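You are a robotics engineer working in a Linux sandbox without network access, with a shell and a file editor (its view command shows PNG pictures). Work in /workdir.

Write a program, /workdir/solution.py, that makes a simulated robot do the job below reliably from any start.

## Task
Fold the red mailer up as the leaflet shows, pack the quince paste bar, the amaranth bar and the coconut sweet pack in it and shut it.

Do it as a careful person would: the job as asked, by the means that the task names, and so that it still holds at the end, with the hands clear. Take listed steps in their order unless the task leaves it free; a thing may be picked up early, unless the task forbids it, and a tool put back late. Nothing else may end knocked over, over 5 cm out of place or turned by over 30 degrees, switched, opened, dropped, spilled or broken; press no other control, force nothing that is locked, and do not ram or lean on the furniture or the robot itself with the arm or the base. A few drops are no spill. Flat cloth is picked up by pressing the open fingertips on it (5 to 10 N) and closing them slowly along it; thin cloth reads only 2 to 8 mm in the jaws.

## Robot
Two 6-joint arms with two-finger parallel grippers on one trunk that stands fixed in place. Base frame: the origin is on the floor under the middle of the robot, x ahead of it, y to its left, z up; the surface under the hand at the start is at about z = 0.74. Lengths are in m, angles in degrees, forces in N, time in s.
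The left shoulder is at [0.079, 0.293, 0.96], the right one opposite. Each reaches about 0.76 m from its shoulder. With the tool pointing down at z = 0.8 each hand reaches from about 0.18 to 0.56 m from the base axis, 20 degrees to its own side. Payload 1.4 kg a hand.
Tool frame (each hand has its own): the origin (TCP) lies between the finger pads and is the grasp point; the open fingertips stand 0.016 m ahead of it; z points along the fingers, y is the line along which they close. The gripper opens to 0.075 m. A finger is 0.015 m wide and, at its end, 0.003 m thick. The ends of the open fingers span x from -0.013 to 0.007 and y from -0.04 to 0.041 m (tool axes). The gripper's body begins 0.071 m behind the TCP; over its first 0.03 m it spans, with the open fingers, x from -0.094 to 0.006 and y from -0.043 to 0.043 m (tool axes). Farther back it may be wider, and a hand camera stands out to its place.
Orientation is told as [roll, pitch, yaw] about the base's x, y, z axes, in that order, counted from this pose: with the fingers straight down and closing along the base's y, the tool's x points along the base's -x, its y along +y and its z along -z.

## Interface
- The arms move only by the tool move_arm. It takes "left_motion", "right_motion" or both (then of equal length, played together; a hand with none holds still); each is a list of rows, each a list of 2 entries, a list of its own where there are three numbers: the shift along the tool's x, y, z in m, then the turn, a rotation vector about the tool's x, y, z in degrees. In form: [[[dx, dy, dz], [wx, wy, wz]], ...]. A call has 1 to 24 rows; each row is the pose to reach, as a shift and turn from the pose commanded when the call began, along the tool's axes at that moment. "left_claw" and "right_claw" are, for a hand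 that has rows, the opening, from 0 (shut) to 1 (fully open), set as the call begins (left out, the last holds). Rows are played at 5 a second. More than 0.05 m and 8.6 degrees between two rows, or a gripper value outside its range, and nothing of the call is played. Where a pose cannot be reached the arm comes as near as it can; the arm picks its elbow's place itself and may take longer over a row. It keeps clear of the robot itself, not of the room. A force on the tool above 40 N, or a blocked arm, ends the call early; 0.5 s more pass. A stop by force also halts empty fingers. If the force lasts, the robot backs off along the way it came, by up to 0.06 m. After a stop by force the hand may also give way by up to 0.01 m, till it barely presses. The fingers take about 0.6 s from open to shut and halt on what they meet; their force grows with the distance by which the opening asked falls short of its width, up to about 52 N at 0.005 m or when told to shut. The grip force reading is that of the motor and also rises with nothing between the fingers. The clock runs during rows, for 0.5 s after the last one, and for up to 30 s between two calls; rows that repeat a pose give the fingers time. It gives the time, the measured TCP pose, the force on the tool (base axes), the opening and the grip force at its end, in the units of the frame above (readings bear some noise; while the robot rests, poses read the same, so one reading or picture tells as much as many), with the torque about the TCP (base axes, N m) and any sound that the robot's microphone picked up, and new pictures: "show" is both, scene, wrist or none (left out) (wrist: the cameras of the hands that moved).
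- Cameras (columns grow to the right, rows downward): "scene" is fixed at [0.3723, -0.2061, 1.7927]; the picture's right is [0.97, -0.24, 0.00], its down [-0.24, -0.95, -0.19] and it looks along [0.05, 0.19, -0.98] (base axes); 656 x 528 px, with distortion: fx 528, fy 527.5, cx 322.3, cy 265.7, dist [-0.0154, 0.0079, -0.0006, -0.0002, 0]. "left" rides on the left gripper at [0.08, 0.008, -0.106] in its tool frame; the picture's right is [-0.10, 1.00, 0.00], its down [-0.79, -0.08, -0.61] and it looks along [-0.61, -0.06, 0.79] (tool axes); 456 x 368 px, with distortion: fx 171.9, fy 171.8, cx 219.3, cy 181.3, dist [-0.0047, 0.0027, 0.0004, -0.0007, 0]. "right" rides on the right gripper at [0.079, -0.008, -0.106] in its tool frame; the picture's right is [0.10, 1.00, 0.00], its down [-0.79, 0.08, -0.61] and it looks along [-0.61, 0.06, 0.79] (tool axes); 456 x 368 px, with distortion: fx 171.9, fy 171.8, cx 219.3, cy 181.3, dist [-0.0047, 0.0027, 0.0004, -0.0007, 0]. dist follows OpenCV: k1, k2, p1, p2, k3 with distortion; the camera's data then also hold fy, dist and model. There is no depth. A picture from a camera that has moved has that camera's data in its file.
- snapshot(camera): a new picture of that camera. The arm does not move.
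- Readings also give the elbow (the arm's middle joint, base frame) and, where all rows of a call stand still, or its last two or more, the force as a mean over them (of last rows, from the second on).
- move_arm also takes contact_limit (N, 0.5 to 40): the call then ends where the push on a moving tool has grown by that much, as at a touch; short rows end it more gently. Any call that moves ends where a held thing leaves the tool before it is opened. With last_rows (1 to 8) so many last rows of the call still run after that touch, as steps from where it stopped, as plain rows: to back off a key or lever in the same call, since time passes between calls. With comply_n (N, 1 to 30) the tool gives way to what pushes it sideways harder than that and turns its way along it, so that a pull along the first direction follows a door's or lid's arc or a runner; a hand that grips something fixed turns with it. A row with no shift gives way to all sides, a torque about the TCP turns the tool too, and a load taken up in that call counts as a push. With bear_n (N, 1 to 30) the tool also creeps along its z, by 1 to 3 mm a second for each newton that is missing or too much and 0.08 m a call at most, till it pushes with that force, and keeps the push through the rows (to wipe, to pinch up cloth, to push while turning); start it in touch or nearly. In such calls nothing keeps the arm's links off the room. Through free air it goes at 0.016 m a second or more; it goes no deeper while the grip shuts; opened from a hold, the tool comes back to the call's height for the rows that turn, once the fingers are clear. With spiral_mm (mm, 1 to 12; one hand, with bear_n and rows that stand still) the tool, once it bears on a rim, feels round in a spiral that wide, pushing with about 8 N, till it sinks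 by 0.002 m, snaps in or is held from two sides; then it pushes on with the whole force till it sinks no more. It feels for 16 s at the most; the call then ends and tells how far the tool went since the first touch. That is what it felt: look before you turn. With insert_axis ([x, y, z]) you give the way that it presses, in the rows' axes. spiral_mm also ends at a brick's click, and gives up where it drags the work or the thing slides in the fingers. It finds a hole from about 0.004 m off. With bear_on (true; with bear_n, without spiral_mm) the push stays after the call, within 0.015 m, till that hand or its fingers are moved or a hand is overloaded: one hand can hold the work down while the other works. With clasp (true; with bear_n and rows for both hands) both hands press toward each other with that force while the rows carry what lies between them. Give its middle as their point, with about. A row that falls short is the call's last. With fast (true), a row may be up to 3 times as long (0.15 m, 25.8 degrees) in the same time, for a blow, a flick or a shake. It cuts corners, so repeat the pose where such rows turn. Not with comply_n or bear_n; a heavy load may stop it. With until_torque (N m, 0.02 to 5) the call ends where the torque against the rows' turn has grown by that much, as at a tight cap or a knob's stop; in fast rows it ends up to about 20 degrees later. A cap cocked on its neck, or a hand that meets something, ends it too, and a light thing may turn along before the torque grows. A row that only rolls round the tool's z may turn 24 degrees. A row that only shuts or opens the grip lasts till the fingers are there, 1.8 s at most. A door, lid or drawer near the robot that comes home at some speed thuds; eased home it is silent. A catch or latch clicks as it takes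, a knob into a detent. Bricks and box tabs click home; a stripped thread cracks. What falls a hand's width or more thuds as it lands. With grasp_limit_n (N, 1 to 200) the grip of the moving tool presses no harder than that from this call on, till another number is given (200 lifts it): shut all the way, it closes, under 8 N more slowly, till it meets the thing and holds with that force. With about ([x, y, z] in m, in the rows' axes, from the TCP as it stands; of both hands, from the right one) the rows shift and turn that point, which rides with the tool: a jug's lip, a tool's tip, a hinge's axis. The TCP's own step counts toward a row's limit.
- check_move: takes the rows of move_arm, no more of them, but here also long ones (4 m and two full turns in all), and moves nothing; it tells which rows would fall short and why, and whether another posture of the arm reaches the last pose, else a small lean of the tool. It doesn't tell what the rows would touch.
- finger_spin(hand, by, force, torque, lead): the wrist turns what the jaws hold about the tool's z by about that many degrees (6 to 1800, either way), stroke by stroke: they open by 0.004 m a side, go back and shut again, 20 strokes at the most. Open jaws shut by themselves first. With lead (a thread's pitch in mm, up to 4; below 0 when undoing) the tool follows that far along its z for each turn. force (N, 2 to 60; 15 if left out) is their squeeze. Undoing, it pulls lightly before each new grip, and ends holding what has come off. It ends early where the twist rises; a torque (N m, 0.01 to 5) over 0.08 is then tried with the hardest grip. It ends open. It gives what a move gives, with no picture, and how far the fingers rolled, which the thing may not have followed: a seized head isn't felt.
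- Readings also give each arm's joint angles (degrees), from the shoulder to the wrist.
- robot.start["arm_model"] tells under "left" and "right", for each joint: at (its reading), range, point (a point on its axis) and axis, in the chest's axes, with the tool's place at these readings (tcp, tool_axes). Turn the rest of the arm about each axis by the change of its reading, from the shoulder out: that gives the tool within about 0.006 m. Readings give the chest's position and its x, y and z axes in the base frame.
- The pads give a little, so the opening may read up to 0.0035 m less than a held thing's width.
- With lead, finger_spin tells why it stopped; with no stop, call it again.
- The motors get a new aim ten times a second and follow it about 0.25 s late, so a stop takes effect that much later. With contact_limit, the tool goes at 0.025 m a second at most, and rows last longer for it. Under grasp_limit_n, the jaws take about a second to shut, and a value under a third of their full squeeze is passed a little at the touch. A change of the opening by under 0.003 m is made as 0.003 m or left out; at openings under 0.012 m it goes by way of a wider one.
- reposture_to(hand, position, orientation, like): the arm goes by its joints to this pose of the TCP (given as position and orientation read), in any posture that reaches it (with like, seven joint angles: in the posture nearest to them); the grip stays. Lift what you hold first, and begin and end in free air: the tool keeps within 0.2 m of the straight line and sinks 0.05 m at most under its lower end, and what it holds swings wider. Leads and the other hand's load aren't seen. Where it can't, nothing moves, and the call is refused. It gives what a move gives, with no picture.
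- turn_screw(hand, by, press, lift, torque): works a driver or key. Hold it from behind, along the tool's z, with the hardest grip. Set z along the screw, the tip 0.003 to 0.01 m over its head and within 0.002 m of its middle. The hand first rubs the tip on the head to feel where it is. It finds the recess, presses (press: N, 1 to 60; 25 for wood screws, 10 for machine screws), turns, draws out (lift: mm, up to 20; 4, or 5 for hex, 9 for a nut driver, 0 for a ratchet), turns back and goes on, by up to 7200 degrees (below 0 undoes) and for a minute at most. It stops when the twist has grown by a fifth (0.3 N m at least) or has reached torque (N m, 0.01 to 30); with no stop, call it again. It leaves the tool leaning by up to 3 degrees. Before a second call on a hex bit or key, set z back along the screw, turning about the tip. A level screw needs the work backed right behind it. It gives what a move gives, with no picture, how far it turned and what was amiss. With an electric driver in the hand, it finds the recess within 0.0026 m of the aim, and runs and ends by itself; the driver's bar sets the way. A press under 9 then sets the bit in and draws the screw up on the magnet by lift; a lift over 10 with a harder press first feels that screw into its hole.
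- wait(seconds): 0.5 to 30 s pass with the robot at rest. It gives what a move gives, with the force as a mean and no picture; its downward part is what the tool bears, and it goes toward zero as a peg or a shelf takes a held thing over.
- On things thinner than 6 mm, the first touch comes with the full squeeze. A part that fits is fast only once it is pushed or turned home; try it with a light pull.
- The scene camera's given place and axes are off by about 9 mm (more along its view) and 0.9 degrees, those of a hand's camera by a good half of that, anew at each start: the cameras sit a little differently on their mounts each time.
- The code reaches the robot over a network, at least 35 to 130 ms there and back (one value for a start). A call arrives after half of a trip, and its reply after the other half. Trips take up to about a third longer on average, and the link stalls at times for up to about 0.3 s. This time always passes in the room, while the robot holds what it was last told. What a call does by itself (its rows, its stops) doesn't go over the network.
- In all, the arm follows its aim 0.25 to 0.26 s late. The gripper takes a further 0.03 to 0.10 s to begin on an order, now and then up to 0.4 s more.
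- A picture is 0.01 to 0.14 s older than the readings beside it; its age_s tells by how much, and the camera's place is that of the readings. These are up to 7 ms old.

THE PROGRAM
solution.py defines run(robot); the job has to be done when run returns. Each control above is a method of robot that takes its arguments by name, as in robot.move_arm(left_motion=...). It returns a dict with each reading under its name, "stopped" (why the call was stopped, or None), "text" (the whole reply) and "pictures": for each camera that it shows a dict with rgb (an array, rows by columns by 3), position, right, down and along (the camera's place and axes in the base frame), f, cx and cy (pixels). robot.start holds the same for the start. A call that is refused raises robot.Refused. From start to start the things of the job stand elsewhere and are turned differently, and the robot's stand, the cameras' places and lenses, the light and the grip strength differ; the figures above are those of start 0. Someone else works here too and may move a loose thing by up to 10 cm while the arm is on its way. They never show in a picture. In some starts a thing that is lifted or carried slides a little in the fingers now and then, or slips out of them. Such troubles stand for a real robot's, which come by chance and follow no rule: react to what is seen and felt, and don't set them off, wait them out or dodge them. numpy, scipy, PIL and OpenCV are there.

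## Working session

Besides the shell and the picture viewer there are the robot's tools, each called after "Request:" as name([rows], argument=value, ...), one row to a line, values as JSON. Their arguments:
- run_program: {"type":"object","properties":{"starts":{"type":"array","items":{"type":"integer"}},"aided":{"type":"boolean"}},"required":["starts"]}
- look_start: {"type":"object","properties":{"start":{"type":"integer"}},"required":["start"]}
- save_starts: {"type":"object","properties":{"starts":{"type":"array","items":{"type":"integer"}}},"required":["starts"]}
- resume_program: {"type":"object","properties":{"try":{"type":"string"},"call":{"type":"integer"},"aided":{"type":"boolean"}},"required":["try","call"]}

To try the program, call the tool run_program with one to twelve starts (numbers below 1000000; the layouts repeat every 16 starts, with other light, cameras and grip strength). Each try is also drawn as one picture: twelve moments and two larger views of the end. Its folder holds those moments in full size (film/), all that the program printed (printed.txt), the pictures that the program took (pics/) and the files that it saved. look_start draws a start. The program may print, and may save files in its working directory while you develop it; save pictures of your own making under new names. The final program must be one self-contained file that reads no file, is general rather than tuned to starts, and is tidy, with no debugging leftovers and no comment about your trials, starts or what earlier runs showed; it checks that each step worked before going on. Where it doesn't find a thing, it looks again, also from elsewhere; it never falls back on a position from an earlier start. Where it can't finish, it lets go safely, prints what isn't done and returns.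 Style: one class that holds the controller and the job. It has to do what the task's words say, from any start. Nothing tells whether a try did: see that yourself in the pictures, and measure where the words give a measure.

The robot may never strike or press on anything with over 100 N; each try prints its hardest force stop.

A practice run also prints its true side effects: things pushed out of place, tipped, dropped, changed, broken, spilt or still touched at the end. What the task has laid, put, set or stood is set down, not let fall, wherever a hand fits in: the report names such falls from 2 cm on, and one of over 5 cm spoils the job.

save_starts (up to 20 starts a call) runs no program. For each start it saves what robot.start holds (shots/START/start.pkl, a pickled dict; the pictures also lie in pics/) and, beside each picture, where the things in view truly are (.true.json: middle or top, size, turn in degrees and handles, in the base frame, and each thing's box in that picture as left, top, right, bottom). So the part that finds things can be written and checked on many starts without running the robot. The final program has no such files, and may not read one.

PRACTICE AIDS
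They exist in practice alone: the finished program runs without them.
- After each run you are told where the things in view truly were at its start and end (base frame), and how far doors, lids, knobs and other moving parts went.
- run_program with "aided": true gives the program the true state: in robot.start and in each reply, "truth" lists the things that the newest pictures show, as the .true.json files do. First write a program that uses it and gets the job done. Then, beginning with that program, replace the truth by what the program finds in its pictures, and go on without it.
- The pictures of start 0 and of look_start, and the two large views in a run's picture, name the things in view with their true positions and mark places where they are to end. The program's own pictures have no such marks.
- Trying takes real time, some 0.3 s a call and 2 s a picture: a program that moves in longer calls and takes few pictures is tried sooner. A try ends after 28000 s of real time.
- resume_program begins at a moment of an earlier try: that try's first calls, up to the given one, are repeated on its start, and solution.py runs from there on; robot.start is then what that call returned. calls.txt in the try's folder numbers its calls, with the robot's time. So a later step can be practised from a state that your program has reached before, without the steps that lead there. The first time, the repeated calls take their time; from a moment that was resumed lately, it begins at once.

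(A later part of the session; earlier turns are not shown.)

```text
truly, parts that move: red mailer right front ear turns from 90 (shut) to 0 (open) degrees: -0 at the start, -10.9 to 133.3 on the way, 89.5 at the end; red mailer front wall turns from 90 (shut) to 0 (open) degrees: 0 at the start, 0 to 140 on the way, 89.5 at the end; red mailer right outer wall turns from 90 (shut) to 0 (open) degrees: -0 at the start, -0.1 to 90.5 on the way, 89.6 at the end; red mailer right wall top turns from 90 (shut) to 0 (open) degrees: 0 at the start, 0 to 95.7 on the way, 80.8 at the end; red mailer right inner wall turns from 90 (shut) to 0 (open) degrees: 0 at the start, 0 to 110.3 on the way, 98.4 at the end; red mailer left front ear turns from 90 (shut) to 0 (open) degrees: -0 at the start, -10.9 to 131.9 on the way, 89.5 at the end; red mailer right back ear turns from 90 (shut) to 0 (open) degrees: 0 at the start, -78.8 to 131.6 on the way, 89.5 at the end; red mailer back wall turns from 90 (shut) to 0 (open) degrees: -0 at the start, -0 to 161.1 on the way, 90.8 at the end
retries {'set the box straight': 3}
The mailer is folded, packed and shut.
L=92 T=88 li=98 lw=90 ri=98 rw=90 |0,1,0 r0,0,0 qui 54,3,13 y2 t0 | ama -56,2,12 y-0 t0 | coc -2,2,12 y-0 t0 |

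start 45: the program ran to its end; ended at 697 s after 471 calls; force stops 0; side effects: none; picture: runs/098_start45/film.png
truly, at the start (base frame, m): red mailer middle [0.547, 0.09, 0.741], turned 95.0 degrees; quince paste bar middle [0.352, 0.322, 0.75], turned 163.0 degrees; red mailer inside top [0.543, 0.09, 0.743], turned 95.0 degrees; amaranth bar middle [0.446, 0.421, 0.749], turned -103.0 degrees; coconut sweet pack middle [0.452, -0.249, 0.749], turned -139.0 degrees; red mailer left lid wing middle [0.38, -0.032, 0.741], turned to 0.0 degrees (shut 90.0, open 0.0); red mailer right lid wing middle [0.363, 0.184, 0.741], turned to 0.0 degrees (shut 90.0, open 0.0); red mailer tuck flap middle [0.29, 0.069, 0.741], turned to -0.0 degrees (shut 90.0, open 0.0); red mailer left back ear middle [0.47, -0.038, 0.741], turned to 0.0 degrees (shut 90.0, open 0.0); red mailer lid middle [0.373, 0.076, 0.741], turned to -0.0 degrees (shut 90.0, open 0.0); red mailer right back ear middle [0.45, 0.204, 0.741], turned to 0.0 degrees (shut 90.0, open 0.0); red mailer back wall middle [0.459, 0.083, 0.741], turned to -0.0 degrees (shut 90.0, open 0.0); red mailer left wall top middle [0.56, -0.069, 0.741], turned to 0.0 degrees (shut 90.0, open 0.0); red mailer left outer wall middle [0.557, -0.037, 0.741], turned to -0.0 degrees (shut 90.0, open 0.0); red mailer left inner wall middle [0.562, -0.101, 0.741], turned to 0.0 degrees (shut 90.0, open 0.0); red mailer right wall top middle [0.533, 0.249, 0.741], turned to 0.0 degrees (shut 90.0, open 0.0)
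truly, at the end (base frame, m): red mailer left wall top middle [0.356, 0.093, 0.8], turned to 81.6 degrees (shut 90.0, open 0.0); red mailer right wall top middle [0.396, -0.093, 0.8], turned to 80.2 degrees (shut 90.0, open 0.0); red mailer left outer wall middle [0.356, 0.097, 0.771], turned to 89.6 degrees (shut 90.0, open 0.0); red mailer left lid wing middle [0.358, 0.085, 0.776], turned to 90.1 degrees (shut 90.0, open 0.0); red mailer left inner wall middle [0.357, 0.09, 0.772], turned to 97.6 degrees (shut 90.0, open 0.0); red mailer right outer wall middle [0.396, -0.096, 0.771], turned to 89.6 degrees (shut 90.0, open 0.0); red mailer right inner wall middle [0.395, -0.089, 0.772], turned to 99.0 degrees (shut 90.0, open 0.0); red mailer lid middle [0.377, 0.001, 0.797], turned to 91.5 degrees (shut 90.0, open 0.0); red mailer front wall middle [0.318, -0.012, 0.77], turned to 89.5 degrees (shut 90.0, open 0.0); red mailer tuck flap middle [0.321, -0.011, 0.769], turned to 88.0 degrees (shut 90.0, open 0.0); red mailer back wall middle [0.433, 0.013, 0.771], turned to 90.8 degrees (shut 90.0, open 0.0)
truly, parts that move: red mailer left lid wing turns from 90 (shut) to 0 (open) degrees: 0 at the start, 0 to 172 on the way, 90.1 at the end; red mailer right lid wing turns from 90 (shut) to 0 (open) degrees: 0 at the start, 0 to 172 on the way, 90.7 at the end; red mailer tuck flap turns from 90 (shut) to 0 (open) degrees: -0 at the start, -0 to 111 on the way, 88 at the end; red mailer left back ear turns from 90 (shut) to 0 (open) degrees: 0 at the start, -78.4 to 133.8 on the way, 89.5 at the end; red mailer lid turns from 90 (shut) to 0 (open) degrees: -0 at the start, -30.8 to 91.5 on the way, 91.5 at the end; red mailer right back ear turns from 90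 (shut) to 0 (open) degrees: 0 at the start, -78.4 to 134.2 on the way, 89.5 at the end; red mailer back wall turns from 90 (shut) to 0 (open) degrees: -0 at the start, -0 to 161 on the way, 90.8 at the end; red mailer left wall top turns from 90 (shut) to 0 (open) degrees: 0 at the start, -0.1 to 99.3 on the way, 81.6 at the end
retries {'start the flaps': 2, 'set the box straight': 4}
The mailer is folded, packed and shut.
L=92 T=88 li=98 lw=90 ri=99 rw=91 |-0,0,0 r-0,0,0 qui 56,4,13 y2 t0 | ama -55,1,12 y-2 t0 | coc 2,3,12 y1 t0 |

start 46: the program ran to its end; ended at 757 s after 521 calls; force stops 0; side effects: none; picture: runs/098_start46/film.png
truly, at the start (base frame, m): red mailer middle [0.401, -0.012, 0.741], turned -72.0 degrees; quince paste bar middle [0.595, 0.247, 0.75], turned 73.0 degrees; red mailer inside top [0.405, -0.011, 0.743], turned -72.0 degrees; amaranth bar middle [0.341, 0.29, 0.749], turned -31.0 degrees; coconut sweet pack middle [0.502, -0.324, 0.749], turned -31.0 degrees; red mailer left wall top middle [0.351, 0.14, 0.741], turned to 0.0 degrees (shut 90.0, open 0.0); red mailer left inner wall middle [0.341, 0.17, 0.741], turned to 0.0 degrees (shut 90.0, open 0.0); red mailer right front ear middle [0.356, -0.154, 0.741], turned to -0.0 degrees (shut 90.0, open 0.0); red mailer left outer wall middle [0.361, 0.109, 0.741], turned to -0.0 degrees (shut 90.0, open 0.0); red mailer left front ear middle [0.281, 0.076, 0.741], turned to -0.0 degrees (shut 90.0, open 0.0); red mailer front wall middle [0.318, -0.04, 0.741], turned to 0.0 degrees (shut 90.0, open 0.0); red mailer right outer wall middle [0.441, -0.134, 0.741], turned to -0.0 degrees (shut 90.0, open 0.0); red mailer left back ear middle [0.446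, 0.13, 0.741], turned to 0.0 degrees (shut 90.0, open 0.0); red mailer right wall top middle [0.451, -0.164, 0.741], turned to 0.0 degrees (shut 90.0, open 0.0); red mailer right inner wall middle [0.461, -0.194, 0.741], turned to 0.0 degrees (shut 90.0, open 0.0); red mailer right back ear middle [0.521, -0.1, 0.741], turned to 0.0 degrees (shut 90.0, open 0.0)
truly, at the end (base frame, m): red mailer left wall top middle [0.36, 0.095, 0.8], turned to 81.3 degrees (shut 90.0, open 0.0); red mailer right wall top middle [0.402, -0.091, 0.8], turned to 79.8 degrees (shut 90.0, open 0.0); red mailer left outer wall middle [0.359, 0.098, 0.771], turned to 89.6 degrees (shut 90.0, open 0.0); red mailer left lid wing middle [0.362, 0.087, 0.776], turned to 89.6 degrees (shut 90.0, open 0.0); red mailer left inner wall middle [0.361, 0.091, 0.772], turned to 97.9 degrees (shut 90.0, open 0.0); red mailer right outer wall middle [0.403, -0.094, 0.771], turned to 89.6 degrees (shut 90.0, open 0.0); red mailer right lid wing middle [0.401, -0.083, 0.776], turned to 90.2 degrees (shut 90.0, open 0.0); red mailer right inner wall middle [0.401, -0.087, 0.772], turned to 99.4 degrees (shut 90.0, open 0.0); red mailer front wall middle [0.323, -0.011, 0.77], turned to 89.6 degrees (shut 90.0, open 0.0); red mailer tuck flap middle [0.326, -0.011, 0.769], turned to 88.0 degrees (shut 90.0, open 0.0); red mailer lid middle [0.382, 0.002, 0.797], turned to 91.5 degrees (shut 90.0, open 0.0); red mailer back wall middle [0.438, 0.015, 0.771], turned to 90.8 degrees (shut 90.0, open 0.0)
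truly, parts that move: red mailer left wall top turns from 90 (shut) to 0 (open) degrees: 0 at the start, -0.2 to 99.4 on the way, 81.3 at the end; red mailer left inner wall turns from 90 (shut) to 0 (open) degrees: 0 at the start, -0.1 to 110.2 on the way, 97.9 at the end; red mailer right front ear turns from 90 (shut) to 0 (open) degrees: -0 at the start, -12.5 to 131.4 on the way, 89.5 at the end; red mailer left outer wall turns from 90 (shut) to 0 (open) degrees: -0 at the start, -0 to 90.4 on the way, 89.6 at the end; red mailer left front ear turns from 90 (shut) to 0 (open) degrees: -0 at the start, -12.5 to 134.5 on the way, 89.5 at the end; red mailer front wall turns from 90 (shut) to 0 (open) degrees: 0 at the start, 0 to 140.7 on the way, 89.6 at the end; red mailer right outer wall turns from 90 (shut) to 0 (open) degrees: -0 at the start, -0 to 90.4 on the way, 89.6 at the end; red mailer left back ear turns from 90 (shut) to 0 (open) degrees: 0 at the start, -78.5 to 130.2 on the way, 89.5 at the end
retries {'start the flaps': 4, 'set the box straight': 3}
The mailer is folded, packed and shut.
L=92 T=88 li=98 lw=90 ri=99 rw=90 |-1,0,-0 r-0,0,0 qui 54,1,13 y1 t0 | ama -55,3,12 y1 t0 | coc -1,2,12 y0 t0 |
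```

```bash
cd /workdir; wc -l dev/*.py; cat dev/job.py
```

```text
   135 dev/aid.py
    61 dev/bot.py
    81 dev/bot2.py
    42 dev/bot3.py
    22 dev/boxstat.py
    26 dev/build.py
    38 dev/chk.py
   160 dev/control.py
    90 dev/core.py
    44 dev/dry.py
     9 dev/edget.py
   138 dev/eyes.py
    91 dev/geo.py
    29 dev/geo0.py
    17 dev/he.py
    30 dev/he2.py
    12 dev/inbox.py
   625 dev/job.py
    17 dev/jtest.py
    31 dev/k2.py
    35 dev/kin.py
    14 dev/lookstat.py
     9 dev/outl.py
    18 dev/rect.py
    30 dev/rep.py
    20 dev/resid.py
   413 dev/sight.py
  1425 dev/solution_097.py
     4 dev/stub.py
    23 dev/swdata.py
    12 dev/swshow.py
    23 dev/swstat.py
    35 dev/templ.py
    64 dev/vis.py
  3823 total
from eyes import *

PRESS_SPOTS = np.array([(u, v, 0.) for u, v in [(0, -80), (0, 0), (0, 90), (0, 170), (0, 250)] + [
    (s * u, v) for s in (1, -1) for u, v in [(185, 0), (110, 0), (70, -80), (70, 90), (85, 185)]]])
INLAND = cv2.erode(np.uint8(CHART >= 0), np.ones((41, 41)), borderValue=0)
SLOTS = dict(zip(SWEETS, (52, -52, 0)))
SIDE_FOLDED = {'outer': 90, 'top': 80, 'inner': 100, 'front ear': 90, 'back ear': 90}
OTHER = dict(zip(HANDS, HANDS[::-1]))


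def upright(hand, p):
    """A pose with the fingers down, or as near to that as the reach allows."""
    toward, far = bearing(hand, p)
    return p, tool(180, min(40., max(0., far - 400) / 4), toward)


class Job(Eyes):
    def stroke(self, course, spots):
        """The poses of both hands, as far as they can follow a course from these two spots and stay on the card."""
        poses = []
        for (R, t), (lagging, origin) in course:
            tips = spots @ R.T + t
            cells = np.clip((((tips - origin) @ lagging)[:, :2] + (230, 125)) * 2, 0, (919, 839)).astype(int)
            pair = {h: upright(h, p) for h, p in zip(HANDS, tips)}
            if (tips[0, 1] - tips[1, 1] < 130 or tips[:, 0].min() < max(self.edge + 25, 240) or not INLAND[cells[:, 1], cells[:, 0]].all()
                    or any(self.joints(h, pose)[1] < 6 for h, pose in pair.items())):
                break
            poses.append(pair)
        return poses

    def slide(self, shift, turn):
        """Slides the flat blank under two pressing hands. They slip on it, most of all outward, so they go farther than it is to go."""
        centre, now = self.centroid(), figures(self.box)[2]
        far, outward = np.linalg.norm(shift), max(shift[0], 0) * heading(0)

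        def pose(k, slip):
            R = rot('z', now + k * (turn + slip * (.7 * turn + np.clip(2 * turn, -9, 9))))
            return R, centre + k * (shift + slip * (.35 * shift + .6 * outward + min(far, 8) * unit(shift))) - R @ CENTROID
        course = [(pose(k, 1), pose(k, 0)) for k in np.linspace(0, 1, int((far + outward[0] / 2) / 16 + abs(turn) / 4.5) + 4)]
        pairs = [np.array([a, b]) for a in PRESS_SPOTS for b in PRESS_SPOTS if 190 < np.linalg.norm(a - b) < 340]
        poses = max((self.stroke(course, pair) for pair in pairs), key=lambda P: len(P) and
                    len(P) - max(bearing(h, pair[h][0])[1] for pair in P for h in HANDS) / 500);print('stroke',len(poses),len(course),shift.round(),round(turn))
        if len(poses) < 2:
            raise RuntimeError('the hands cannot reach the flat mailer')
        self.swing({h: (p + 70 * UP, R) for h, (p, R) in poses[0].items()}, dict.fromkeys(HANDS, 0))
        self.move({h: [(p + 14 * UP, R)] for h, (p, R) in poses[0].items()})
        self.move({h: [self.aim(h)] for h in HANDS}, hold=12, bear_n=4);self.show('left','down');self.show('right','down')
        for hand in HANDS:
            self.touched(hand, CARD)
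        self.sent = {h: self.reading(h) for h in HANDS}
        low = {h: self.where(h)[0][2] - 1.5 for h in HANDS}
        self.move({h: [(pair[h][0] + low[h] * UP, pair[h][1]) for pair in poses[1:]] for h in HANDS}, hold=2, bear_n=4)
        self.sent = {h: self.reading(h) for h in HANDS}
        self.move({h: [(self.aim(h)[0] + 70 * UP, self.aim(h)[1])] for h in HANDS})

    def lay_out(self):
        """Brings the flat blank in front of the robot, its lid to one side. As it turns it creeps toward the table's edge."""
        for _ in range(16):
            views = self.rest()
            self.box = placed(*find_blank(views)[0]);self.compare('flat')
            shift, turn = (self.station, 0, 0) - self.centroid(), wrap(-2 * figures(self.box)[2]) / 2
            if np.linalg.norm(shift) < 22 and abs(turn) < 8:
                return
            most = max(0, self.centroid()[0] - self.edge - 35) * .6 * (np.linalg.norm(shift) < 90)
            self.slide(shift + min(abs(turn), 30) * heading(0), np.clip(turn, -most, most))
        raise RuntimeError('the flat mailer could not be slid into place')

    def nip(self, hand, edge, out, camera):
        """Starts a flat flap: one finger hooks its edge, the other bears on the card inside the crease, and the hand rolls."""
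        inward = -heading(out)

        def pose(tilt, reach, z):
            return finger(np.array([*edge, z]) + reach * inward, tool(camera, tilt, out), inward, 75)
        self.reach({hand: pose(-3.5, 69, 45)}, {hand: 75})
        self.go(hand, pose(-3.5, 69, 12))
        self.go(hand, pose(-3.5, 69, 1), pose(-3.5, 84, 1), pose(-3.5, 80, -10), step=10)
        self.show(hand,'press')
        self.go(hand, pose(-3.5, 82, -10), claw=0, hold=2, grasp_limit_n=12)
        self.show(hand,'shut')
        self.go(hand, *[pose(t, 86 + t * .2, -11 - t * .2) for t in (4, 11, 18, 25, 32)])
        self.show(hand,'rolled')
        p, R = self.local(*self.where(hand))
        self.go(hand, (p + 25 * UP, R), pose(-3.5, 69, 40), claw=75, grasp_limit_n=200)

    def start_flaps(self, fore, aft):
        for hand, name, v in ((fore, 'front', -117), (aft, 'tuck', 284)):
            if self.bend[name] < 7:
                self.nip(hand, (30 * SIDE[fore], v), math.copysign(90, v), 90 + 90 * SIDE[fore])

    def on(self, panel, u, v, **bent):
        """A point of a panel in the box's frame, with the creases as last seen but for those given."""
        R, t = panel_frames(dict(self.bend, **bent), (np.eye(3), np.zeros(3)))[panel]
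        return R @ [u, v, 0] + t

    def astray(self):
        """How far the box has to be shifted and turned to stand before the robot, its lid away."""
        return (self.station, 0, 0) - self.box[1], wrap(self.facing - figures(self.box)[2])

    def squared(self):
        shift, turn = self.astray()
        return np.linalg.norm(shift / (14, 25, 1)) < 1 and abs(turn) < 6

    def carry(self):
        """Takes the box by its front wall and slides it to its place."""
        (shift, turn), now = self.astray(), figures(self.box)[2]
        course = [(rot('z', now + k * turn), self.box[1] + k * shift) for k in np.linspace(0, 1, 11)]

        def follow(hand, p, R):
            rooms = [self.joints(hand, (B @ p + t, B @ R))[1] for B, t in course]
            return next((k for k, room in enumerate(rooms) if room < 4), len(rooms)), R[2, 2] < -.99, min(rooms)
        grips = [(h, np.array([u, -59 - 36 * math.sin(math.radians(tilt)), 38]), tool(camera, tilt, 90))
                 for h in HANDS for u in (-40, 40) for camera in (0, 180) for tilt in (15, 0, -12)]
        hand, p, R = max(grips, key=lambda grip: follow(*grip))
        steps, over = follow(hand, p, R)[0], self.on('front', p[0], -117)
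        if steps < 2:
            raise RuntimeError('the front wall is out of reach')
        if self.local(*self.aim(hand))[0][1] > 120:
            self.reach({hand: ([p[0], 170, 275], R)}, {hand: 36})
            self.go(hand, ([p[0], -40, 268], R), (over + 50 * UP, R), step=45)
        else:
            self.reach({hand: (over + 50 * UP, R)}, {hand: 36})
        self.go(hand, (over + 20 * UP, R), ((over + p) / 2 * (1, 1, 0) + 38 * UP, R))
        self.go(hand, (p, R), claw=0, hold=4, grasp_limit_n=25);self.show(hand,'pinched')
        self.move({hand: [(B @ p + t, B @ R) for B, t in course[1:steps]]}, hold=1)
        self.box = course[steps - 1];self.show(hand,'turned')
        self.go(hand, (p, R), (over + 50 * UP, R), claw=50, grasp_limit_n=200, step=20)
        if steps < 7:
            self.go(hand, ([p[0], -60, 268], R), step=45)

    def raise_back(self, fore, aft):
        camera, behind = 90 + 90 * SIDE[fore], heading(90)
        holder = tool(camera, 43, 90)

        def lifter(v, z, tilt=55, opening=75):
            return finger([0, v, z], tool(camera, tilt, -90), behind, opening)

        def swept(angle, radius=170, *grip):
            return lifter(*(rot('x', angle) @ [0, radius, 0] + [0, 59, 0])[1:], *grip)
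        self.reach({fore: ([0, -30, 50], holder), aft: lifter(296, 40)}, {fore: 0, aft: 75})
        self.both({fore: [([0, -30, z], holder) for z in (10, -14)], aft: [lifter(296, z) for z in (14, 5)]}, step=15, hold=1)
        self.go(aft, lifter(284, 5), lifter(272, 6), lifter(258, 10), swept(8, 197), swept(22, 196), swept(38, 194), step=45);self.show(aft,'in')
        self.go(aft, swept(20, 197, 60), lifter(254, 11, 70), lifter(206, 11, 72), swept(22, 150, 72), step=45);self.show(aft,'in')
        self.go(aft, *[swept(a, 150, min(72, 102 - a), 24) for a in range(22, 107, 14)], claw=24, step=45);self.show(aft,'swept')
        self.go(aft, swept(106, 156, -4), swept(104, 159, 35), swept(106, 157, 67), swept(114, 135, 72), swept(116, 90, 72), claw=75, step=45)
        self.show(aft,'mid');self.show(fore)
        self.go(aft, swept(120, 70, 70, 0), swept(128, 50, 66, 0), swept(141, 47, 50, 0), swept(158, 46, 34, 0), claw=0, step=15)
        for _ in range(6):
            self.show(aft,'deep')
            (p, R), high = self.aim(aft), self.where(aft)[0][2] - 21
            if high < 1 or np.linalg.norm(self.force(aft)) > 31:
                break
            self.shift(aft, min(6., 1.8 * high) * R[:, 2], step=3.1)
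        self.dwell(10);self.show(aft,'top')
        self.go(aft, swept(135, 44, 45, 0), lifter(50, 44, 55, 0), lifter(70, 46, 70, 0), lifter(120, 50, 70, 0), step=20);self.show(aft,'off')
        self.both({aft: [([0, 210, 90], tool(camera, 50, -90))], fore: [([0, -45, 60], holder)]}, step=45)

    def raise_front(self, fore, aft):
        camera, far = 90 + 90 * SIDE[fore], SIDE[fore]
        holder = tool(camera, 15, camera + 180)

        def pusher(out, z, tilt=55, opening=24):
            return finger([-28 * far, -59 - out, z], tool(camera, tilt, 90), heading(-90), opening)
        self.reach({aft: ([-25 * far, 170, 275], holder), fore: pusher(69, 60)}, {fore: 24, aft: 0})
        self.go(aft, ([-25 * far, -20, 270], holder), ([-25 * far, -20, 70], holder), step=45)
        self.both({aft: [([-25 * far, 6, z], holder) for z in (10, -6)], fore: [pusher(69, z) for z in (14, 5)]}, step=15, hold=1)
        self.go(fore, *[pusher(*p) for p in ((57, 5), (38, 7), (36, 18), (33, 30), (24, 42), (10, 50), (-12, 49))], step=15);self.show(fore,'up')
        self.go(fore, *[pusher(*p) for p in ((10, 48), (34, 34), (62, 44))])
        self.go(fore, pusher(55, 36, 56, 0), claw=0)
        self.go(fore, *[pusher(out, z, 56, 0) for out, z in ((36, 33), (24, 43), (10, 50), (-6, 50), (-22, 43), (-39, 31))], step=15)
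        self.dwell(4);self.show(fore,'top')
        self.go(fore, *[pusher(out, z, 56, 0) for out, z in ((-10, 45), (30, 38), (70, 90))])
        self.go(aft, ([-25 * far, -20, 90], holder), ([-25 * far, -20, 270], holder), ([-25 * far, 170, 275], holder), step=45)

    def inward(self, hand, tilt=28):
        """The hand's axes with its camera outward and its fingers leaning in toward the box's middle."""
        return tool(90 - 90 * SIDE[hand], tilt, 90 + 90 * SIDE[hand])

    def fold_ears(self, hand, other):
        s = SIDE[hand]
        slant, level = tool(90 + 125 * s, 42, 90 + 60 * s), tool(270, 58, 90 + 90 * s)

        def on_ear(wall, angle, aside=(0, 0, 0)):
            name, give = f'{hand} {wall} ear', np.interp(angle, (-20, 10, 60, 100), (0, 18, 18, 5))
            p = self.on(name, s * 137, 85 if wall == 'back' else -85, **{name: angle, wall: self.bend[wall] + give})
            return np.array([p[0], p[1], max(p[2], 27)]) + aside, slant
        outside = (s * 60, 0, 50)
        self.reach({other: ([-s * 55, -10, 90], self.inward(other)), hand: on_ear('front', -35, outside)}, {hand: 0, other: 0})
        self.both({other: [([-s * 55, -10, z], self.inward(other)) for z in (15, 5, -4)], hand: [on_ear('front', -35)]});self.show(other,'hold')
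        behind = [([s * u, v, z], level) for u, v, z in ((200, 60, 60), (185, 118, 45), (122, 118, 27), (128, 55, 27))]
        for wall, approach, first in (('front', [], -15), ('back', behind, 50)):
            self.go(hand, *approach, *[on_ear(wall, a) for a in np.linspace(first, 130, int((130 - first) / 20) + 1)], step=30)
            self.dwell(2);self.show(hand,wall)
            self.go(hand, on_ear(wall, 90), on_ear(wall, 55), on_ear(wall, 55, outside))
        self.go(other, ([-s * 45, -10, 90], self.inward(other)))

    def beside(self, hand, u, z, tilt, opening, lean=24, v=-15):
        """The pose that has the tip of the hand's outer finger at (u, z), the jaws across a side wall."""
        s = SIDE[hand]
        return finger([s * u, v, z], tool(270, tilt, 90 + 90 * s) @ rot('y', -lean), [s, 0, -.5], opening)

    def take_front(self, hand):
        """Pinches the front wall on the hand's own side and holds it upright."""
        s, R = SIDE[hand], self.inward(hand)
        top = self.on('front', s * 55, -117)
        self.go(hand, (top + 25 * UP, R), ([s * 55, (top[1] - 59) / 2, 35], R), ([s * 55, -61, 35], R), claw=36, grasp_limit_n=200)
        self.go(hand, ([s * 55, -59, 35], R), claw=0, hold=3)

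    def let_go(self, hand):
        p, R = self.local(*self.where(hand))
        self.go(hand, (p, R), (p, R), (p + 75 * UP, R), claw=36, grasp_limit_n=200)

    def crease_side(self, hand, other):
        s, holder = SIDE[hand], self.inward(other)

        def at(u, z, lean=24):
            return self.beside(hand, u, z, 55, 48, lean, -32)

        def around(u, z, radius, angle, lean=24):
            return at(*(np.array([u, z]) + radius * heading(angle)[:2]), lean=lean)
        self.reach({other: ([-s * 55, -70, 110], holder), hand: at(238, 40, 0)}, {hand: 48, other: 36})
        self.take_front(other);self.show(other,'pinch')
        if self.bend[f'{hand} outer'] > 25:
            return
        self.both({other: [([-s * 55, -55, 68], rot('x', -10) @ holder)], hand: [at(238, 8, 0)]}, step=20, hold=1);self.show(other,'lift')
        self.go(hand, at(170, 8, 0), step=15);self.show(hand,'under')
        self.go(other, ([-s * 55, -59, 32], holder), step=15);self.show(hand,'lowered')
        self.go(hand, *[around(98, 0, radius, a, min(24, a / 2)) for radius, a in ((74, 16), (75, 32), (77, 50))], step=20);self.show(hand,'half')
        self.go(hand, around(98, 0, 80, 70), around(98, 0, 86, 90), step=20);self.show(hand,'up')
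        self.go(hand, *[around(90, 58, 44, a) for a in (95, 120, 145, 165)], step=20)
< truncated lines 266-388 >
...     self.go(hand, at(52), at(52), at(52, 90), claw=26)

    def best_grip(self, name, leans=(35,), rolls=(0,), skews=(0, 14, -14)):
        """The hand and the pose that take a sweet across its width most squarely, or None if none is within reach."""
        x, y, yaw = self.sweets[name]
        hand, grips = HANDS[int(y < 0)], []
        for skew, end, lean, roll in itertools.product(skews, (0, 180), leans, rolls):
            camera = yaw + skew + end
            p, R = np.array([x, y, 7 + .55 * abs(roll)]), spin(roll * heading(camera)) @ tool(camera, lean, camera + 180)
            room = min(self.joints(hand, (p + z * UP, R))[1] for z in (0, 40))
            if room > 3 and min(trunk_gap(p + z * UP, R) for z in (0, 40, 75)) > 15:
                grips.append((abs(skew) + abs(lean - 35) / 3 + 4 * abs(roll) - min(room, 25) / 4, hand, p, R))
        return min(grips, key=lambda grip: grip[0])[1:] if grips else None

    def take(self, name, **ways):
        """Goes for a sweet, looks again from above it and grips it. Gives the grip, or None if the sweet has to be sought anew."""
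        hand, p, R = self.best_grip(name, **ways)
        self.swing({hand: (p + 75 * UP, R)}, {hand: 75}, hold=8)
        found = self.spot([self.view(hand)], name, near=p) and self.best_grip(name, **ways);self.compare(name)
        if found and found[0] == hand and np.linalg.norm(found[1] - p) < 25 and np.linalg.norm(unspin(found[2] @ R.T)) < 30:
            _, p, R = found
            self.move({hand: [(p + 32 * UP, R)]})
            if self.move({hand: [(p, R)]}, step=8, hold=1, contact_limit=12):
                self.grip(hand, 0, limit=5, hold=6);self.show(hand,'gripped')
                if self.holding(hand):
                    return found
            self.grip(hand, 75)
            self.shift(hand, 75 * UP)
        return None

    def holding(self, hand):
        return 36 < self.opening(hand) < 52

    def free_spot(self, name):
        """A bare place for a sweet beside the work, or None."""
        x, y, own = CELL_X, CELL_Y, self.sweets[name]
        free = cv2.blur(np.float32(self.bare | (np.hypot(x - own[0], y - own[1]) < 60)), (29, 25)) > .93
        free &= (x > max(self.edge + 75, 320)) & (x < 520) & (y * np.sign(own[1]) > 375) & (np.abs(y) < 560)
        for other in self.sweets.values():
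            if other is not None and other is not own:
                free &= np.hypot((x - other[0]) / 125, (y - other[1]) / 100) > 1
        cost = np.where(free, np.hypot(x - 420, 2 * np.abs(y) - 760), np.inf)
        return np.array([x.flat[cost.argmin()], y.flat[cost.argmin()], 0]) if free.any() else None

    def deliver(self, grip, way, landing):
        """Carries a gripped sweet along a way and sets it down. If the way is barred, it goes back to where it lay."""
        hand, p, R = grip
        try:
            arrived = self.move({hand: [(p + 36 * UP, R), *way]}, step=40, hold=1)
        except self.troubles:
            arrived = False
        if self.holding(hand):
            if not arrived:
                way, landing = [(p + max(36, self.aim(hand)[0][2]) * UP, R)], (p, R)
                self.move({hand: way})
            self.move({hand: [landing]}, step=20, hold=2);self.show(hand,'down')
            self.grip(hand, self.opening(hand) + 8)
            self.move({hand: way[:-3:-1]}, step=40)

    def drag(self, name, spot):
        """Strokes a sweet that cannot be gripped where it lies toward a spot, with the fingertips on its top."""
        middle = np.array([*self.sweets[name][:2], 0])
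        hand, way = HANDS[int(middle[1] < 0)], unit(spot - middle)
        start, (toward, far) = middle - 12 * way, bearing(hand, middle)
        R = tool(toward - 90 * SIDE[hand], np.interp(far, (400, 680), (0, 62)), toward)
        self.swing({hand: (start + 95 * UP, R)}, {hand: 0}, hold=8)
        self.move({hand: [(start + 35 * UP, R)]}, step=15, hold=2);self.show(hand,'over')
        low = np.interp(far, (400, 680), (17, 8)) * UP
        self.move({hand: [(start + low, R), (start + 85 * way + low, R)]}, step=10, hold=1);self.show(hand,'drawn')
        self.shift(hand, 80 * UP)

    def set_aside(self, name):
        """Puts a sweet where it is out of the way and easy to take."""
        ways = dict(leans=(35, 20, 0, 42, -20), rolls=(0, 8, -8), skews=(0, 14, -14, 28, -28))
        spot = self.free_spot(name)
        grip = self.best_grip(name, **ways) and self.take(name, **ways)
        if grip:
            hand, p, R = grip
            p, R = spot + p * UP, rot('z', 90 - math.degrees(math.atan2(R[1, 1], R[0, 1]))) @ R
            self.deliver(grip, [(p + 36 * UP, R)], (p, R))
            self.shift(hand, 40 * UP)
        elif self.sweets[name] is not None and not self.best_grip(name, **ways):
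            self.drag(name, spot)

    def clear_room(self, names, margin=350):
        """Sets those sweets aside that are in the way or hard to take, one after another."""
        for _ in range(len(names) + 8):
            views = self.peer_aside()
            self.bare = chart_bare(views)
            for name in names:
                self.spot(views, name) or self.seek(name);self.compare(name)
            awkward = [name for name in names if (abs(self.sweets[name][1]) < margin or not self.best_grip(name))
                       and self.free_spot(name) is not None]
            if not awkward:
                return
            for name in {self.sweets[name][1] > 0: name for name in awkward}.values():
                self.set_aside(name)

    def within(self, u, v, turn, above=0):
        """The pose (table frame) of a hand that holds a sweet in the box, leaning clear of the lid and the nearer side."""
        roll = rot('y', np.clip(-u / 5, -11, 11))
        return self.world((u, v, 13) + above * roll @ UP, roll @ rot('z', turn) @ tool(270, 35, 90))

    def pack(self, name):
        if self.sweets[name] is None or not self.best_grip(name):
            self.clear_room([name], 200)
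        grip = self.best_grip(name) and self.take(name)
        if grip:
            s, slot, self.sweets[name] = SIDE[grip[0]], self.slot(name), None
            p, R = self.within(*slot)
            way = [(self.box[0] @ q + self.box[1], R) for q in ((s * 260, -10, 45), (s * 190, -5, 93))]
            self.deliver(grip, way + [self.within(*slot, 80)], (p, R))

    def slot(self, name):
        """A sweet's place in the box, as (u, v, turn). The last one goes midway between the others."""
        others = [self.packed[other][0] for other in SWEETS[:2] if other in self.packed]
        return np.array([SLOTS[name] or (np.mean(others) if len(others) == 2 else 0), 6., 0])

    def stowed(self, name):
        """Whether a sweet is in the box, and notes where it lies."""
        found = self.boxed(name)
        if found:
            self.packed[name] = found
        return bool(found)

    def seated(self, name):
        """Whether a sweet in the box leaves room for those still to come, as far as can be seen."""
        return name == SWEETS[-1] or not self.stowed(name) or (np.abs(self.packed[name] - self.slot(name)) < (8, 12, 8)).all()

    def reseat(self, name):
        """Takes a sweet that lies amiss in the box again and puts it in its place."""
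        (u, v, turn), slot = self.packed[name], self.slot(name)
        if abs(u) > 57:
            return self.nudge(name)
        hand, turn = HANDS[int((turn if abs(turn) > 20 else u) > 0)], np.clip(turn, -70, 70)
        outside = self.box[0] @ (SIDE[hand] * 190, -5, 100) + self.box[1], self.within(*slot)[1]
        self.swing({hand: outside}, {hand: 60})
        self.move({hand: [self.within(u, v, turn, 85), self.within(u, v, turn, 36)]})
        self.move({hand: [self.within(u, v, turn)]}, step=8, hold=1, contact_limit=8)
        if self.where(hand)[0][2] < 19:
            self.grip(hand, 0, limit=5, hold=6);self.show(hand,'on')
        if self.holding(hand):
            self.move({hand: [self.within(u, v, turn, 26), self.within(*slot, 26), self.within(*slot)]}, step=15, hold=2)
        self.grip(hand, max(52, self.opening(hand) + 8));self.show(hand,'slid')
        self.move({hand: [(self.aim(hand)[0] + 85 * UP, self.aim(hand)[1]), outside]}, step=40)

    def clear_of_flaps(self, name):
        """Whether a sweet in the box leaves room for the wings and the tuck flap, as far as can be seen."""
        if not self.stowed(name):
            return True
        u, v, turn = self.packed[name]
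        corners = SWEET_CORNERS @ rot('z', 90 + turn).T + (u, v, 0)
        return np.abs(corners[:, 0]).max() < 84.5 and corners[:, 1].min() > -49

    def nudge(self, name):
        """Draws a sweet to its place under the fingertips, while the other hand keeps the box from following."""
        start, goal = np.array(self.packed[name][:2]), self.slot(name)[:2]
        hand = HANDS[int(start[0] > 0)]
        s, other, goal = SIDE[hand], OTHER[hand], goal + 11 * unit(goal - start)
        outside, stop = ((s * 190, -25, 100), self.local(*self.within(*start, 0))[1]), self.inward(other, 55)
        self.reach({other: ([-s * 160, 0, 50], stop), hand: outside}, dict.fromkeys(HANDS, 0))
        self.go(other, ([-s * 103, 0, 20], stop))
        self.move({hand: [self.within(start[0], -25, 0, 85), self.within(*start, 0, 36)]})
        self.move({hand: [self.within(*start, 0)]}, step=8, contact_limit=4);self.show(hand,'on')
        z = self.local(*self.where(hand))[0][2] - 17
        self.move({hand: [self.within(*start, 0, z), self.within(*goal, 0, z)]}, step=6, hold=1);self.show(hand,'slid')
        self.move({hand: [self.within(*(goal - 8 * unit(goal - start)), 0, 36), self.within(goal[0], -25, 0, 85)]})
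        self.both({hand: [outside], other: [([-s * 160, 0, 50], stop)]})

    def withdraw(self):
        """Lets go and lifts the hands clear, the one that holds the box steady last."""
        for hand in sorted(HANDS, key=self.opening, reverse=True):
            self.grip(hand, self.opening(hand) + 30 * (self.opening(hand) > 1))
            if trunk_gap(*self.aim(hand)) < 30:
                self.shift(hand, 50 * heading(0))
            p, R = self.aim(hand)
            if p[2] < 200:
                self.move({hand: [(p - 25 * R[:, 2], R), (p - 25 * R[:, 2] + 80 * UP, R)]})

    def achieve(self, what, done, step, expected, tries=3):
        """Takes a step and looks at the outcome, till that is as it should be."""
        for _ in range(tries):
            if done():
                return
            try:
                step()
            except self.troubles as trouble:
                print(f'While trying to {what}: {trouble}.')
                self.withdraw()
            try:
                self.look(**expected)
            except self.troubles:
                self.withdraw()
                self.look(**expected)
        if not done():
            raise RuntimeError(f'could not {what}')

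    def bent(self, least, *creases):
        return lambda: all(self.bend[name] > least for name in creases)

    def prepare(self):
        self.edge = find_edge(self.calibrate())
        self.station = max(388., self.edge + 70)
        self.clear_room(SWEETS)
        self.lay_out()
        self.calibrate()
        self.rest(())

    def make_walls(self):
        fore, aft = HANDS[::-1] if abs(figures(self.box)[2]) < 90 else HANDS
        self.achieve('start the flaps', self.bent(7, 'front', 'tuck'), lambda: self.start_flaps(fore, aft), {'front': 10, 'tuck': 10}, 10)
        self.achieve('raise the back wall', self.bent(82, 'back'), lambda: self.raise_back(fore, aft),
                     {'back': 92, 'lid': -12, 'left back ear': -44, 'right back ear': -44})
        self.achieve('raise the front wall', self.bent(68, 'front'), lambda: self.raise_front(fore, aft), {'front': 78})

    def square(self, facing=-90., nearer=0.):
        self.facing, self.station = facing, max(388. - nearer, self.edge + 70 - nearer * .7)
        self.achieve('set the box straight', self.squared, self.carry, {})

    def make_ears(self):
        for hand in HANDS[::-1]:
            ears = f'{hand} front ear', f'{hand} back ear'
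            self.square()
            self.achieve(f'fold the {hand} ears in', self.bent(60, *ears), lambda: self.fold_ears(hand, OTHER[hand]), dict.fromkeys(ears, 76))

    def make_sides(self):
        for hand in HANDS[::-1]:
            self.square()
            self.clicks = 0
            self.achieve(f'lock the {hand} side', lambda: f'{hand} inner' in self.locked, lambda: self.fold_side(hand),
                         {f'{hand} outer': 48, f'{hand} top': 45, f'{hand} inner': 35})

    def fill(self):
        for name in SWEETS:
            self.achieve(f'pack the {name}', lambda: self.stowed(name), lambda: self.pack(name), {}, 5);print(self.boxed(name) and np.round(self.boxed(name)),self.inside())
            with contextlib.suppress(RuntimeError):
                self.achieve(f'straighten the {name}', lambda: self.seated(name), lambda: self.reseat(name), {}, 4)

    def make_lid(self):
        for hand in HANDS[::-1] * 2:
            wing, opposite = f'{hand} wing', f'{OTHER[hand]} wing'
            if self.bend[wing] <= 84:
                self.square()
                self.achieve(f'fold the {wing}', self.bent(84, wing), lambda: self.fold_wing(hand, OTHER[hand]),
                             {wing: 88, opposite: self.bend[opposite]})
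        self.achieve('fold the tuck flap', self.bent(36, 'tuck'), lambda: self.fold_tuck('right'), {'tuck': 44})

    def close(self):
        def lower():
            for name in SWEETS:
                with contextlib.suppress(RuntimeError):
                    self.achieve(f'draw the {name} clear of the flaps', lambda: self.clear_of_flaps(name), lambda: self.nudge(name), {}, 2)
            self.make_lid()
            self.square(-78., 14.)
            self.lower_lid('right')
        self.achieve('lower the lid', self.bent(25, 'lid'), lower, {'lid': 38, 'left wing': 88, 'right wing': 88})
        self.achieve('tuck the flap in', self.bent(64, 'lid'), lambda: self.shut('right', 'left'), {'lid': 76, 'tuck': 100})
        self.achieve('press the lid home', self.bent(86, 'lid'), lambda: self.press_home('right'), {'lid': 91, 'tuck': 89})

    def work(self):
        stages = {'lay the things out': self.prepare, 'raise the walls': self.make_walls, 'fold the ears in': self.make_ears,
                  'lock the sides': self.make_sides, 'pack the sweets': self.fill, 'fold the wings and the tuck flap': self.make_lid,
                  'shut the lid': self.close}
        for name in list(stages):
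            try:
                stages[name]()
            except self.troubles as trouble:
                print(f'Stopped: {trouble}. Not done: {"; ".join(stages)}.')
                with contextlib.suppress(*self.troubles):
                    self.withdraw()
                    self.rest(())
                return
            del stages[name]
        print('The mailer is folded, packed and shut.')
```

```bash
cd /workdir; sed -n 264,392p dev/job.py
```

```text
    def fold_wing(self, hand, other):
        """One finger sweeps the wing round, in an arc that allows for the give of both hands, and the jaws press it flat."""
        lid, hinge = rot('x', self.bend['back'] + self.bend['lid'] - 90), self.on('lid', 0, 116.9)

        def at(u, ahead, opening=60, up=66, hand=hand, tilt=66):
            return finger(hinge + lid @ [SIDE[hand] * u, -ahead, up], lid @ self.inward(hand, tilt), lid @ [0, -1, 0], opening)

        def holder(back, opening):
            return at(46 + .79 * back, opening / 2, opening, 93 + .62 * back, other, 52)
        stiff = np.interp(self.bend[f'{hand} wing'], (10, 60), (1, .7))
        sweep = [at(u, ahead * stiff) for u, ahead in ((120, 18), (117, 34), (108, 47), (98, 51), (87, 52), (73, 49), (58, 37))]
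        self.reach({other: holder(110, 48), hand: at(175, -26)}, {other: 48, hand: 60})
        self.both({other: [holder(0, 48)], hand: [at(118, -26)]})
        self.go(other, holder(0, 0), claw=0, hold=3);self.show(other,'hold')
        self.go(hand, *sweep, at(53, 18), step=20);self.show(hand,'swept')
        self.go(hand, at(60, 6, 9), claw=0, hold=3);self.show(hand,'flat')
        self.go(hand, at(60, 36, 75), at(70, 62, 75), at(175, 62, 75), claw=75, grasp_limit_n=200)
        self.go(other, holder(0, 48), holder(0, 48), holder(110, 48), claw=48)

    def settle(self, hand, pose, within=2., most=28.):
        """Brings a loaded hand to a pose in the box's frame, aiming beyond it by as much as the hand gives."""
        for _ in range(3):
            miss = pose[0] - self.local(*self.where(hand))[0]
            if np.linalg.norm(miss) < within:
                break
            beyond = self.local(*self.aim(hand))[0] + miss - pose[0]
            self.go(hand, (pose[0] + unit(beyond) * min(most, np.linalg.norm(beyond)), pose[1]), step=8)

    def outside(self, panel, u, v, lid, tuck, off=4.5):
        """A point just off the outer face of the lid or its tuck flap; `lid` counts from upright."""
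        R, t = panel_frames(dict(self.bend, lid=lid + 90 - self.bend['back'], tuck=tuck), (np.eye(3), np.zeros(3)))[panel]
        return R @ [u, v, -off] + t

    def lower_lid(self, hand):
        s, lean, rest = SIDE[hand], self.bend['back'] + self.bend['lid'] - 90, self.bend['tuck']

        def at(lid, tuck, above=0):
            return self.outside('tuck', s * 10, 250, lid, tuck) + above * UP, self.inward(hand, 38)
        self.reach({hand: (at(lean, rest, 50)[0] + (s * 130, 0, 0), at(0, 0)[1])}, {hand: 0})
        self.go(hand, at(lean, rest, 50), at(lean, rest, 4));self.show(hand,'on')
        for a in (15, 28, 41, 55, 68):
            self.go(hand, *[at(b, rest + 10, -6) for b in (a - 7, a)], step=15);self.show(hand,str(a))
            if np.linalg.norm(self.where(hand)[0] - self.aim(hand)[0]) > 16:
                break
        self.dwell(1)
        self.go(hand, at(a - 18, rest), at(a - 38, rest, 5), at(a - 38, rest, 40), step=20)

    def shut(self, hand, other):
        s, lean, rest = SIDE[hand], self.bend['back'] + self.bend['lid'] - 90, self.bend['tuck']
        stop, slant = rot('x', -20) @ self.inward(other, 35), tool(90 - 90 * s, 36, 90 + 12 * s)

        def on_tuck(lid, tuck, give=(0, 0), v=267):
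            return finger(self.outside('tuck', s * 5, v, lid, tuck, 1.5) + (0, *give), slant, [0, -1, 0], 40)
        above = on_tuck(lean, rest, (0, 30))[0] + (s * 140, 0, 0), slant
        self.reach({other: ([-s * 170, 85, 80], stop), hand: above}, {hand: 40, other: 0})
        self.go(hand, on_tuck(lean, rest, (0, 30)), on_tuck(lean, rest), on_tuck(54, rest + 8, (0, -2)), step=20);self.show(hand,'down')
        self.go(other, ([-s * 14, 84, 40], stop), step=25, hold=2)
        self.go(other, ([-s * 11, 68, 16], stop), ([-s * 10, 66, 6], stop), ([-s * 12, 66, -9], stop), step=9);self.show(other,'stop')
        self.go(hand, on_tuck(54, 70, (2, 2)), on_tuck(54, 90, (6, 5)), step=10);self.show(hand,'90')
        self.go(hand, on_tuck(55, 110, (10, 8)), step=10);self.show(hand,'110')
        self.settle(hand, on_tuck(55, 110));self.show(hand,'settled');self.show(other)
        give = (self.local(*self.aim(hand))[0] - on_tuck(55, 110)[0])[1:]
        self.go(hand, on_tuck(62, 110, give - (0, 3)), on_tuck(69, 108, give - (0, 6)), step=8, hold=1);self.show(hand,'in')
        self.go(hand, on_tuck(67, 108, (-20, 12)), on_tuck(67, 108, (-40, 60)), on_tuck(lean, rest, (0, 35)), above, step=25);self.show(hand,'off')
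        self.go(other, ([-s * 12, 74, 10], stop), ([-s * 20, 90, 45], stop), ([-s * 170, 90, 90], stop), step=40)

    def press_home(self, hand):
        def at(lid, above):
            return self.outside('lid', 0, 215, lid, 0) + above * UP, self.inward(hand, 18)
        self.reach({hand: at(66, 45)}, {hand: 0})
        self.go(hand, at(68, 2), at(80, -2), at(91, -5), step=15, hold=2);self.show(hand,'home')
        self.dwell(2)
        self.go(hand, at(91, 60))

    def fold_tuck(self, hand):
        s, lean = SIDE[hand], self.bend['back'] + self.bend['lid'] - 90

        def at(tuck, back=0, press=0):
            R = rot('x', lean + tuck) @ self.inward(hand, 68)
            return self.on('tuck', s * 52, 250, tuck=tuck) - back * R[:, 2] - press * UP, R
        now = self.bend['tuck']
        self.reach({hand: at(now, 90)}, {hand: 40})
        self.go(hand, at(now))
        self.go(hand, at(now), claw=0, hold=3);self.show(hand,'pinch')
        fold = [at(a, 0, 14) for a in np.arange(now, 108, 7.5)]
        fold = [pose for pose in fold if self.joints(hand, self.world(*pose))[1] > 3]
        self.go(hand, *fold, hold=8, turn=8);self.show(hand,'top')
        self.go(hand, at(75, 0, 8), at(52));self.show(hand,'back')
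        self.go(hand, at(52), at(52), at(52, 90), claw=26)

    def best_grip(self, name, leans=(35,), rolls=(0,), skews=(0, 14, -14)):
        """The hand and the pose that take a sweet across its width most squarely, or None if none is within reach."""
        x, y, yaw = self.sweets[name]
        hand, grips = HANDS[int(y < 0)], []
        for skew, end, lean, roll in itertools.product(skews, (0, 180), leans, rolls):
            camera = yaw + skew + end
            p, R = np.array([x, y, 7 + .55 * abs(roll)]), spin(roll * heading(camera)) @ tool(camera, lean, camera + 180)
            room = min(self.joints(hand, (p + z * UP, R))[1] for z in (0, 40))
            if room > 3 and min(trunk_gap(p + z * UP, R) for z in (0, 40, 75)) > 15:
                grips.append((abs(skew) + abs(lean - 35) / 3 + 4 * abs(roll) - min(room, 25) / 4, hand, p, R))
        return min(grips, key=lambda grip: grip[0])[1:] if grips else None

    def take(self, name, **ways):
        """Goes for a sweet, looks again from above it and grips it. Gives the grip, or None if the sweet has to be sought anew."""
        hand, p, R = self.best_grip(name, **ways)
        self.swing({hand: (p + 75 * UP, R)}, {hand: 75}, hold=8)
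        found = self.spot([self.view(hand)], name, near=p) and self.best_grip(name, **ways);self.compare(name)
        if found and found[0] == hand and np.linalg.norm(found[1] - p) < 25 and np.linalg.norm(unspin(found[2] @ R.T)) < 30:
            _, p, R = found
            self.move({hand: [(p + 32 * UP, R)]})
            if self.move({hand: [(p, R)]}, step=8, hold=1, contact_limit=12):
                self.grip(hand, 0, limit=5, hold=6);self.show(hand,'gripped')
                if self.holding(hand):
                    return found
            self.grip(hand, 75)
            self.shift(hand, 75 * UP)
        return None

    def holding(self, hand):
        return 36 < self.opening(hand) < 52

    def free_spot(self, name):
        """A bare place for a sweet beside the work, or None."""
        x, y, own = CELL_X, CELL_Y, self.sweets[name]
        free = cv2.blur(np.float32(self.bare | (np.hypot(x - own[0], y - own[1]) < 60)), (29, 25)) > .93
        free &= (x > max(self.edge + 75, 320)) & (x < 520) & (y * np.sign(own[1]) > 375) & (np.abs(y) < 560)
        for other in self.sweets.values():
            if other is not None and other is not own:
                free &= np.hypot((x - other[0]) / 125, (y - other[1]) / 100) > 1
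```

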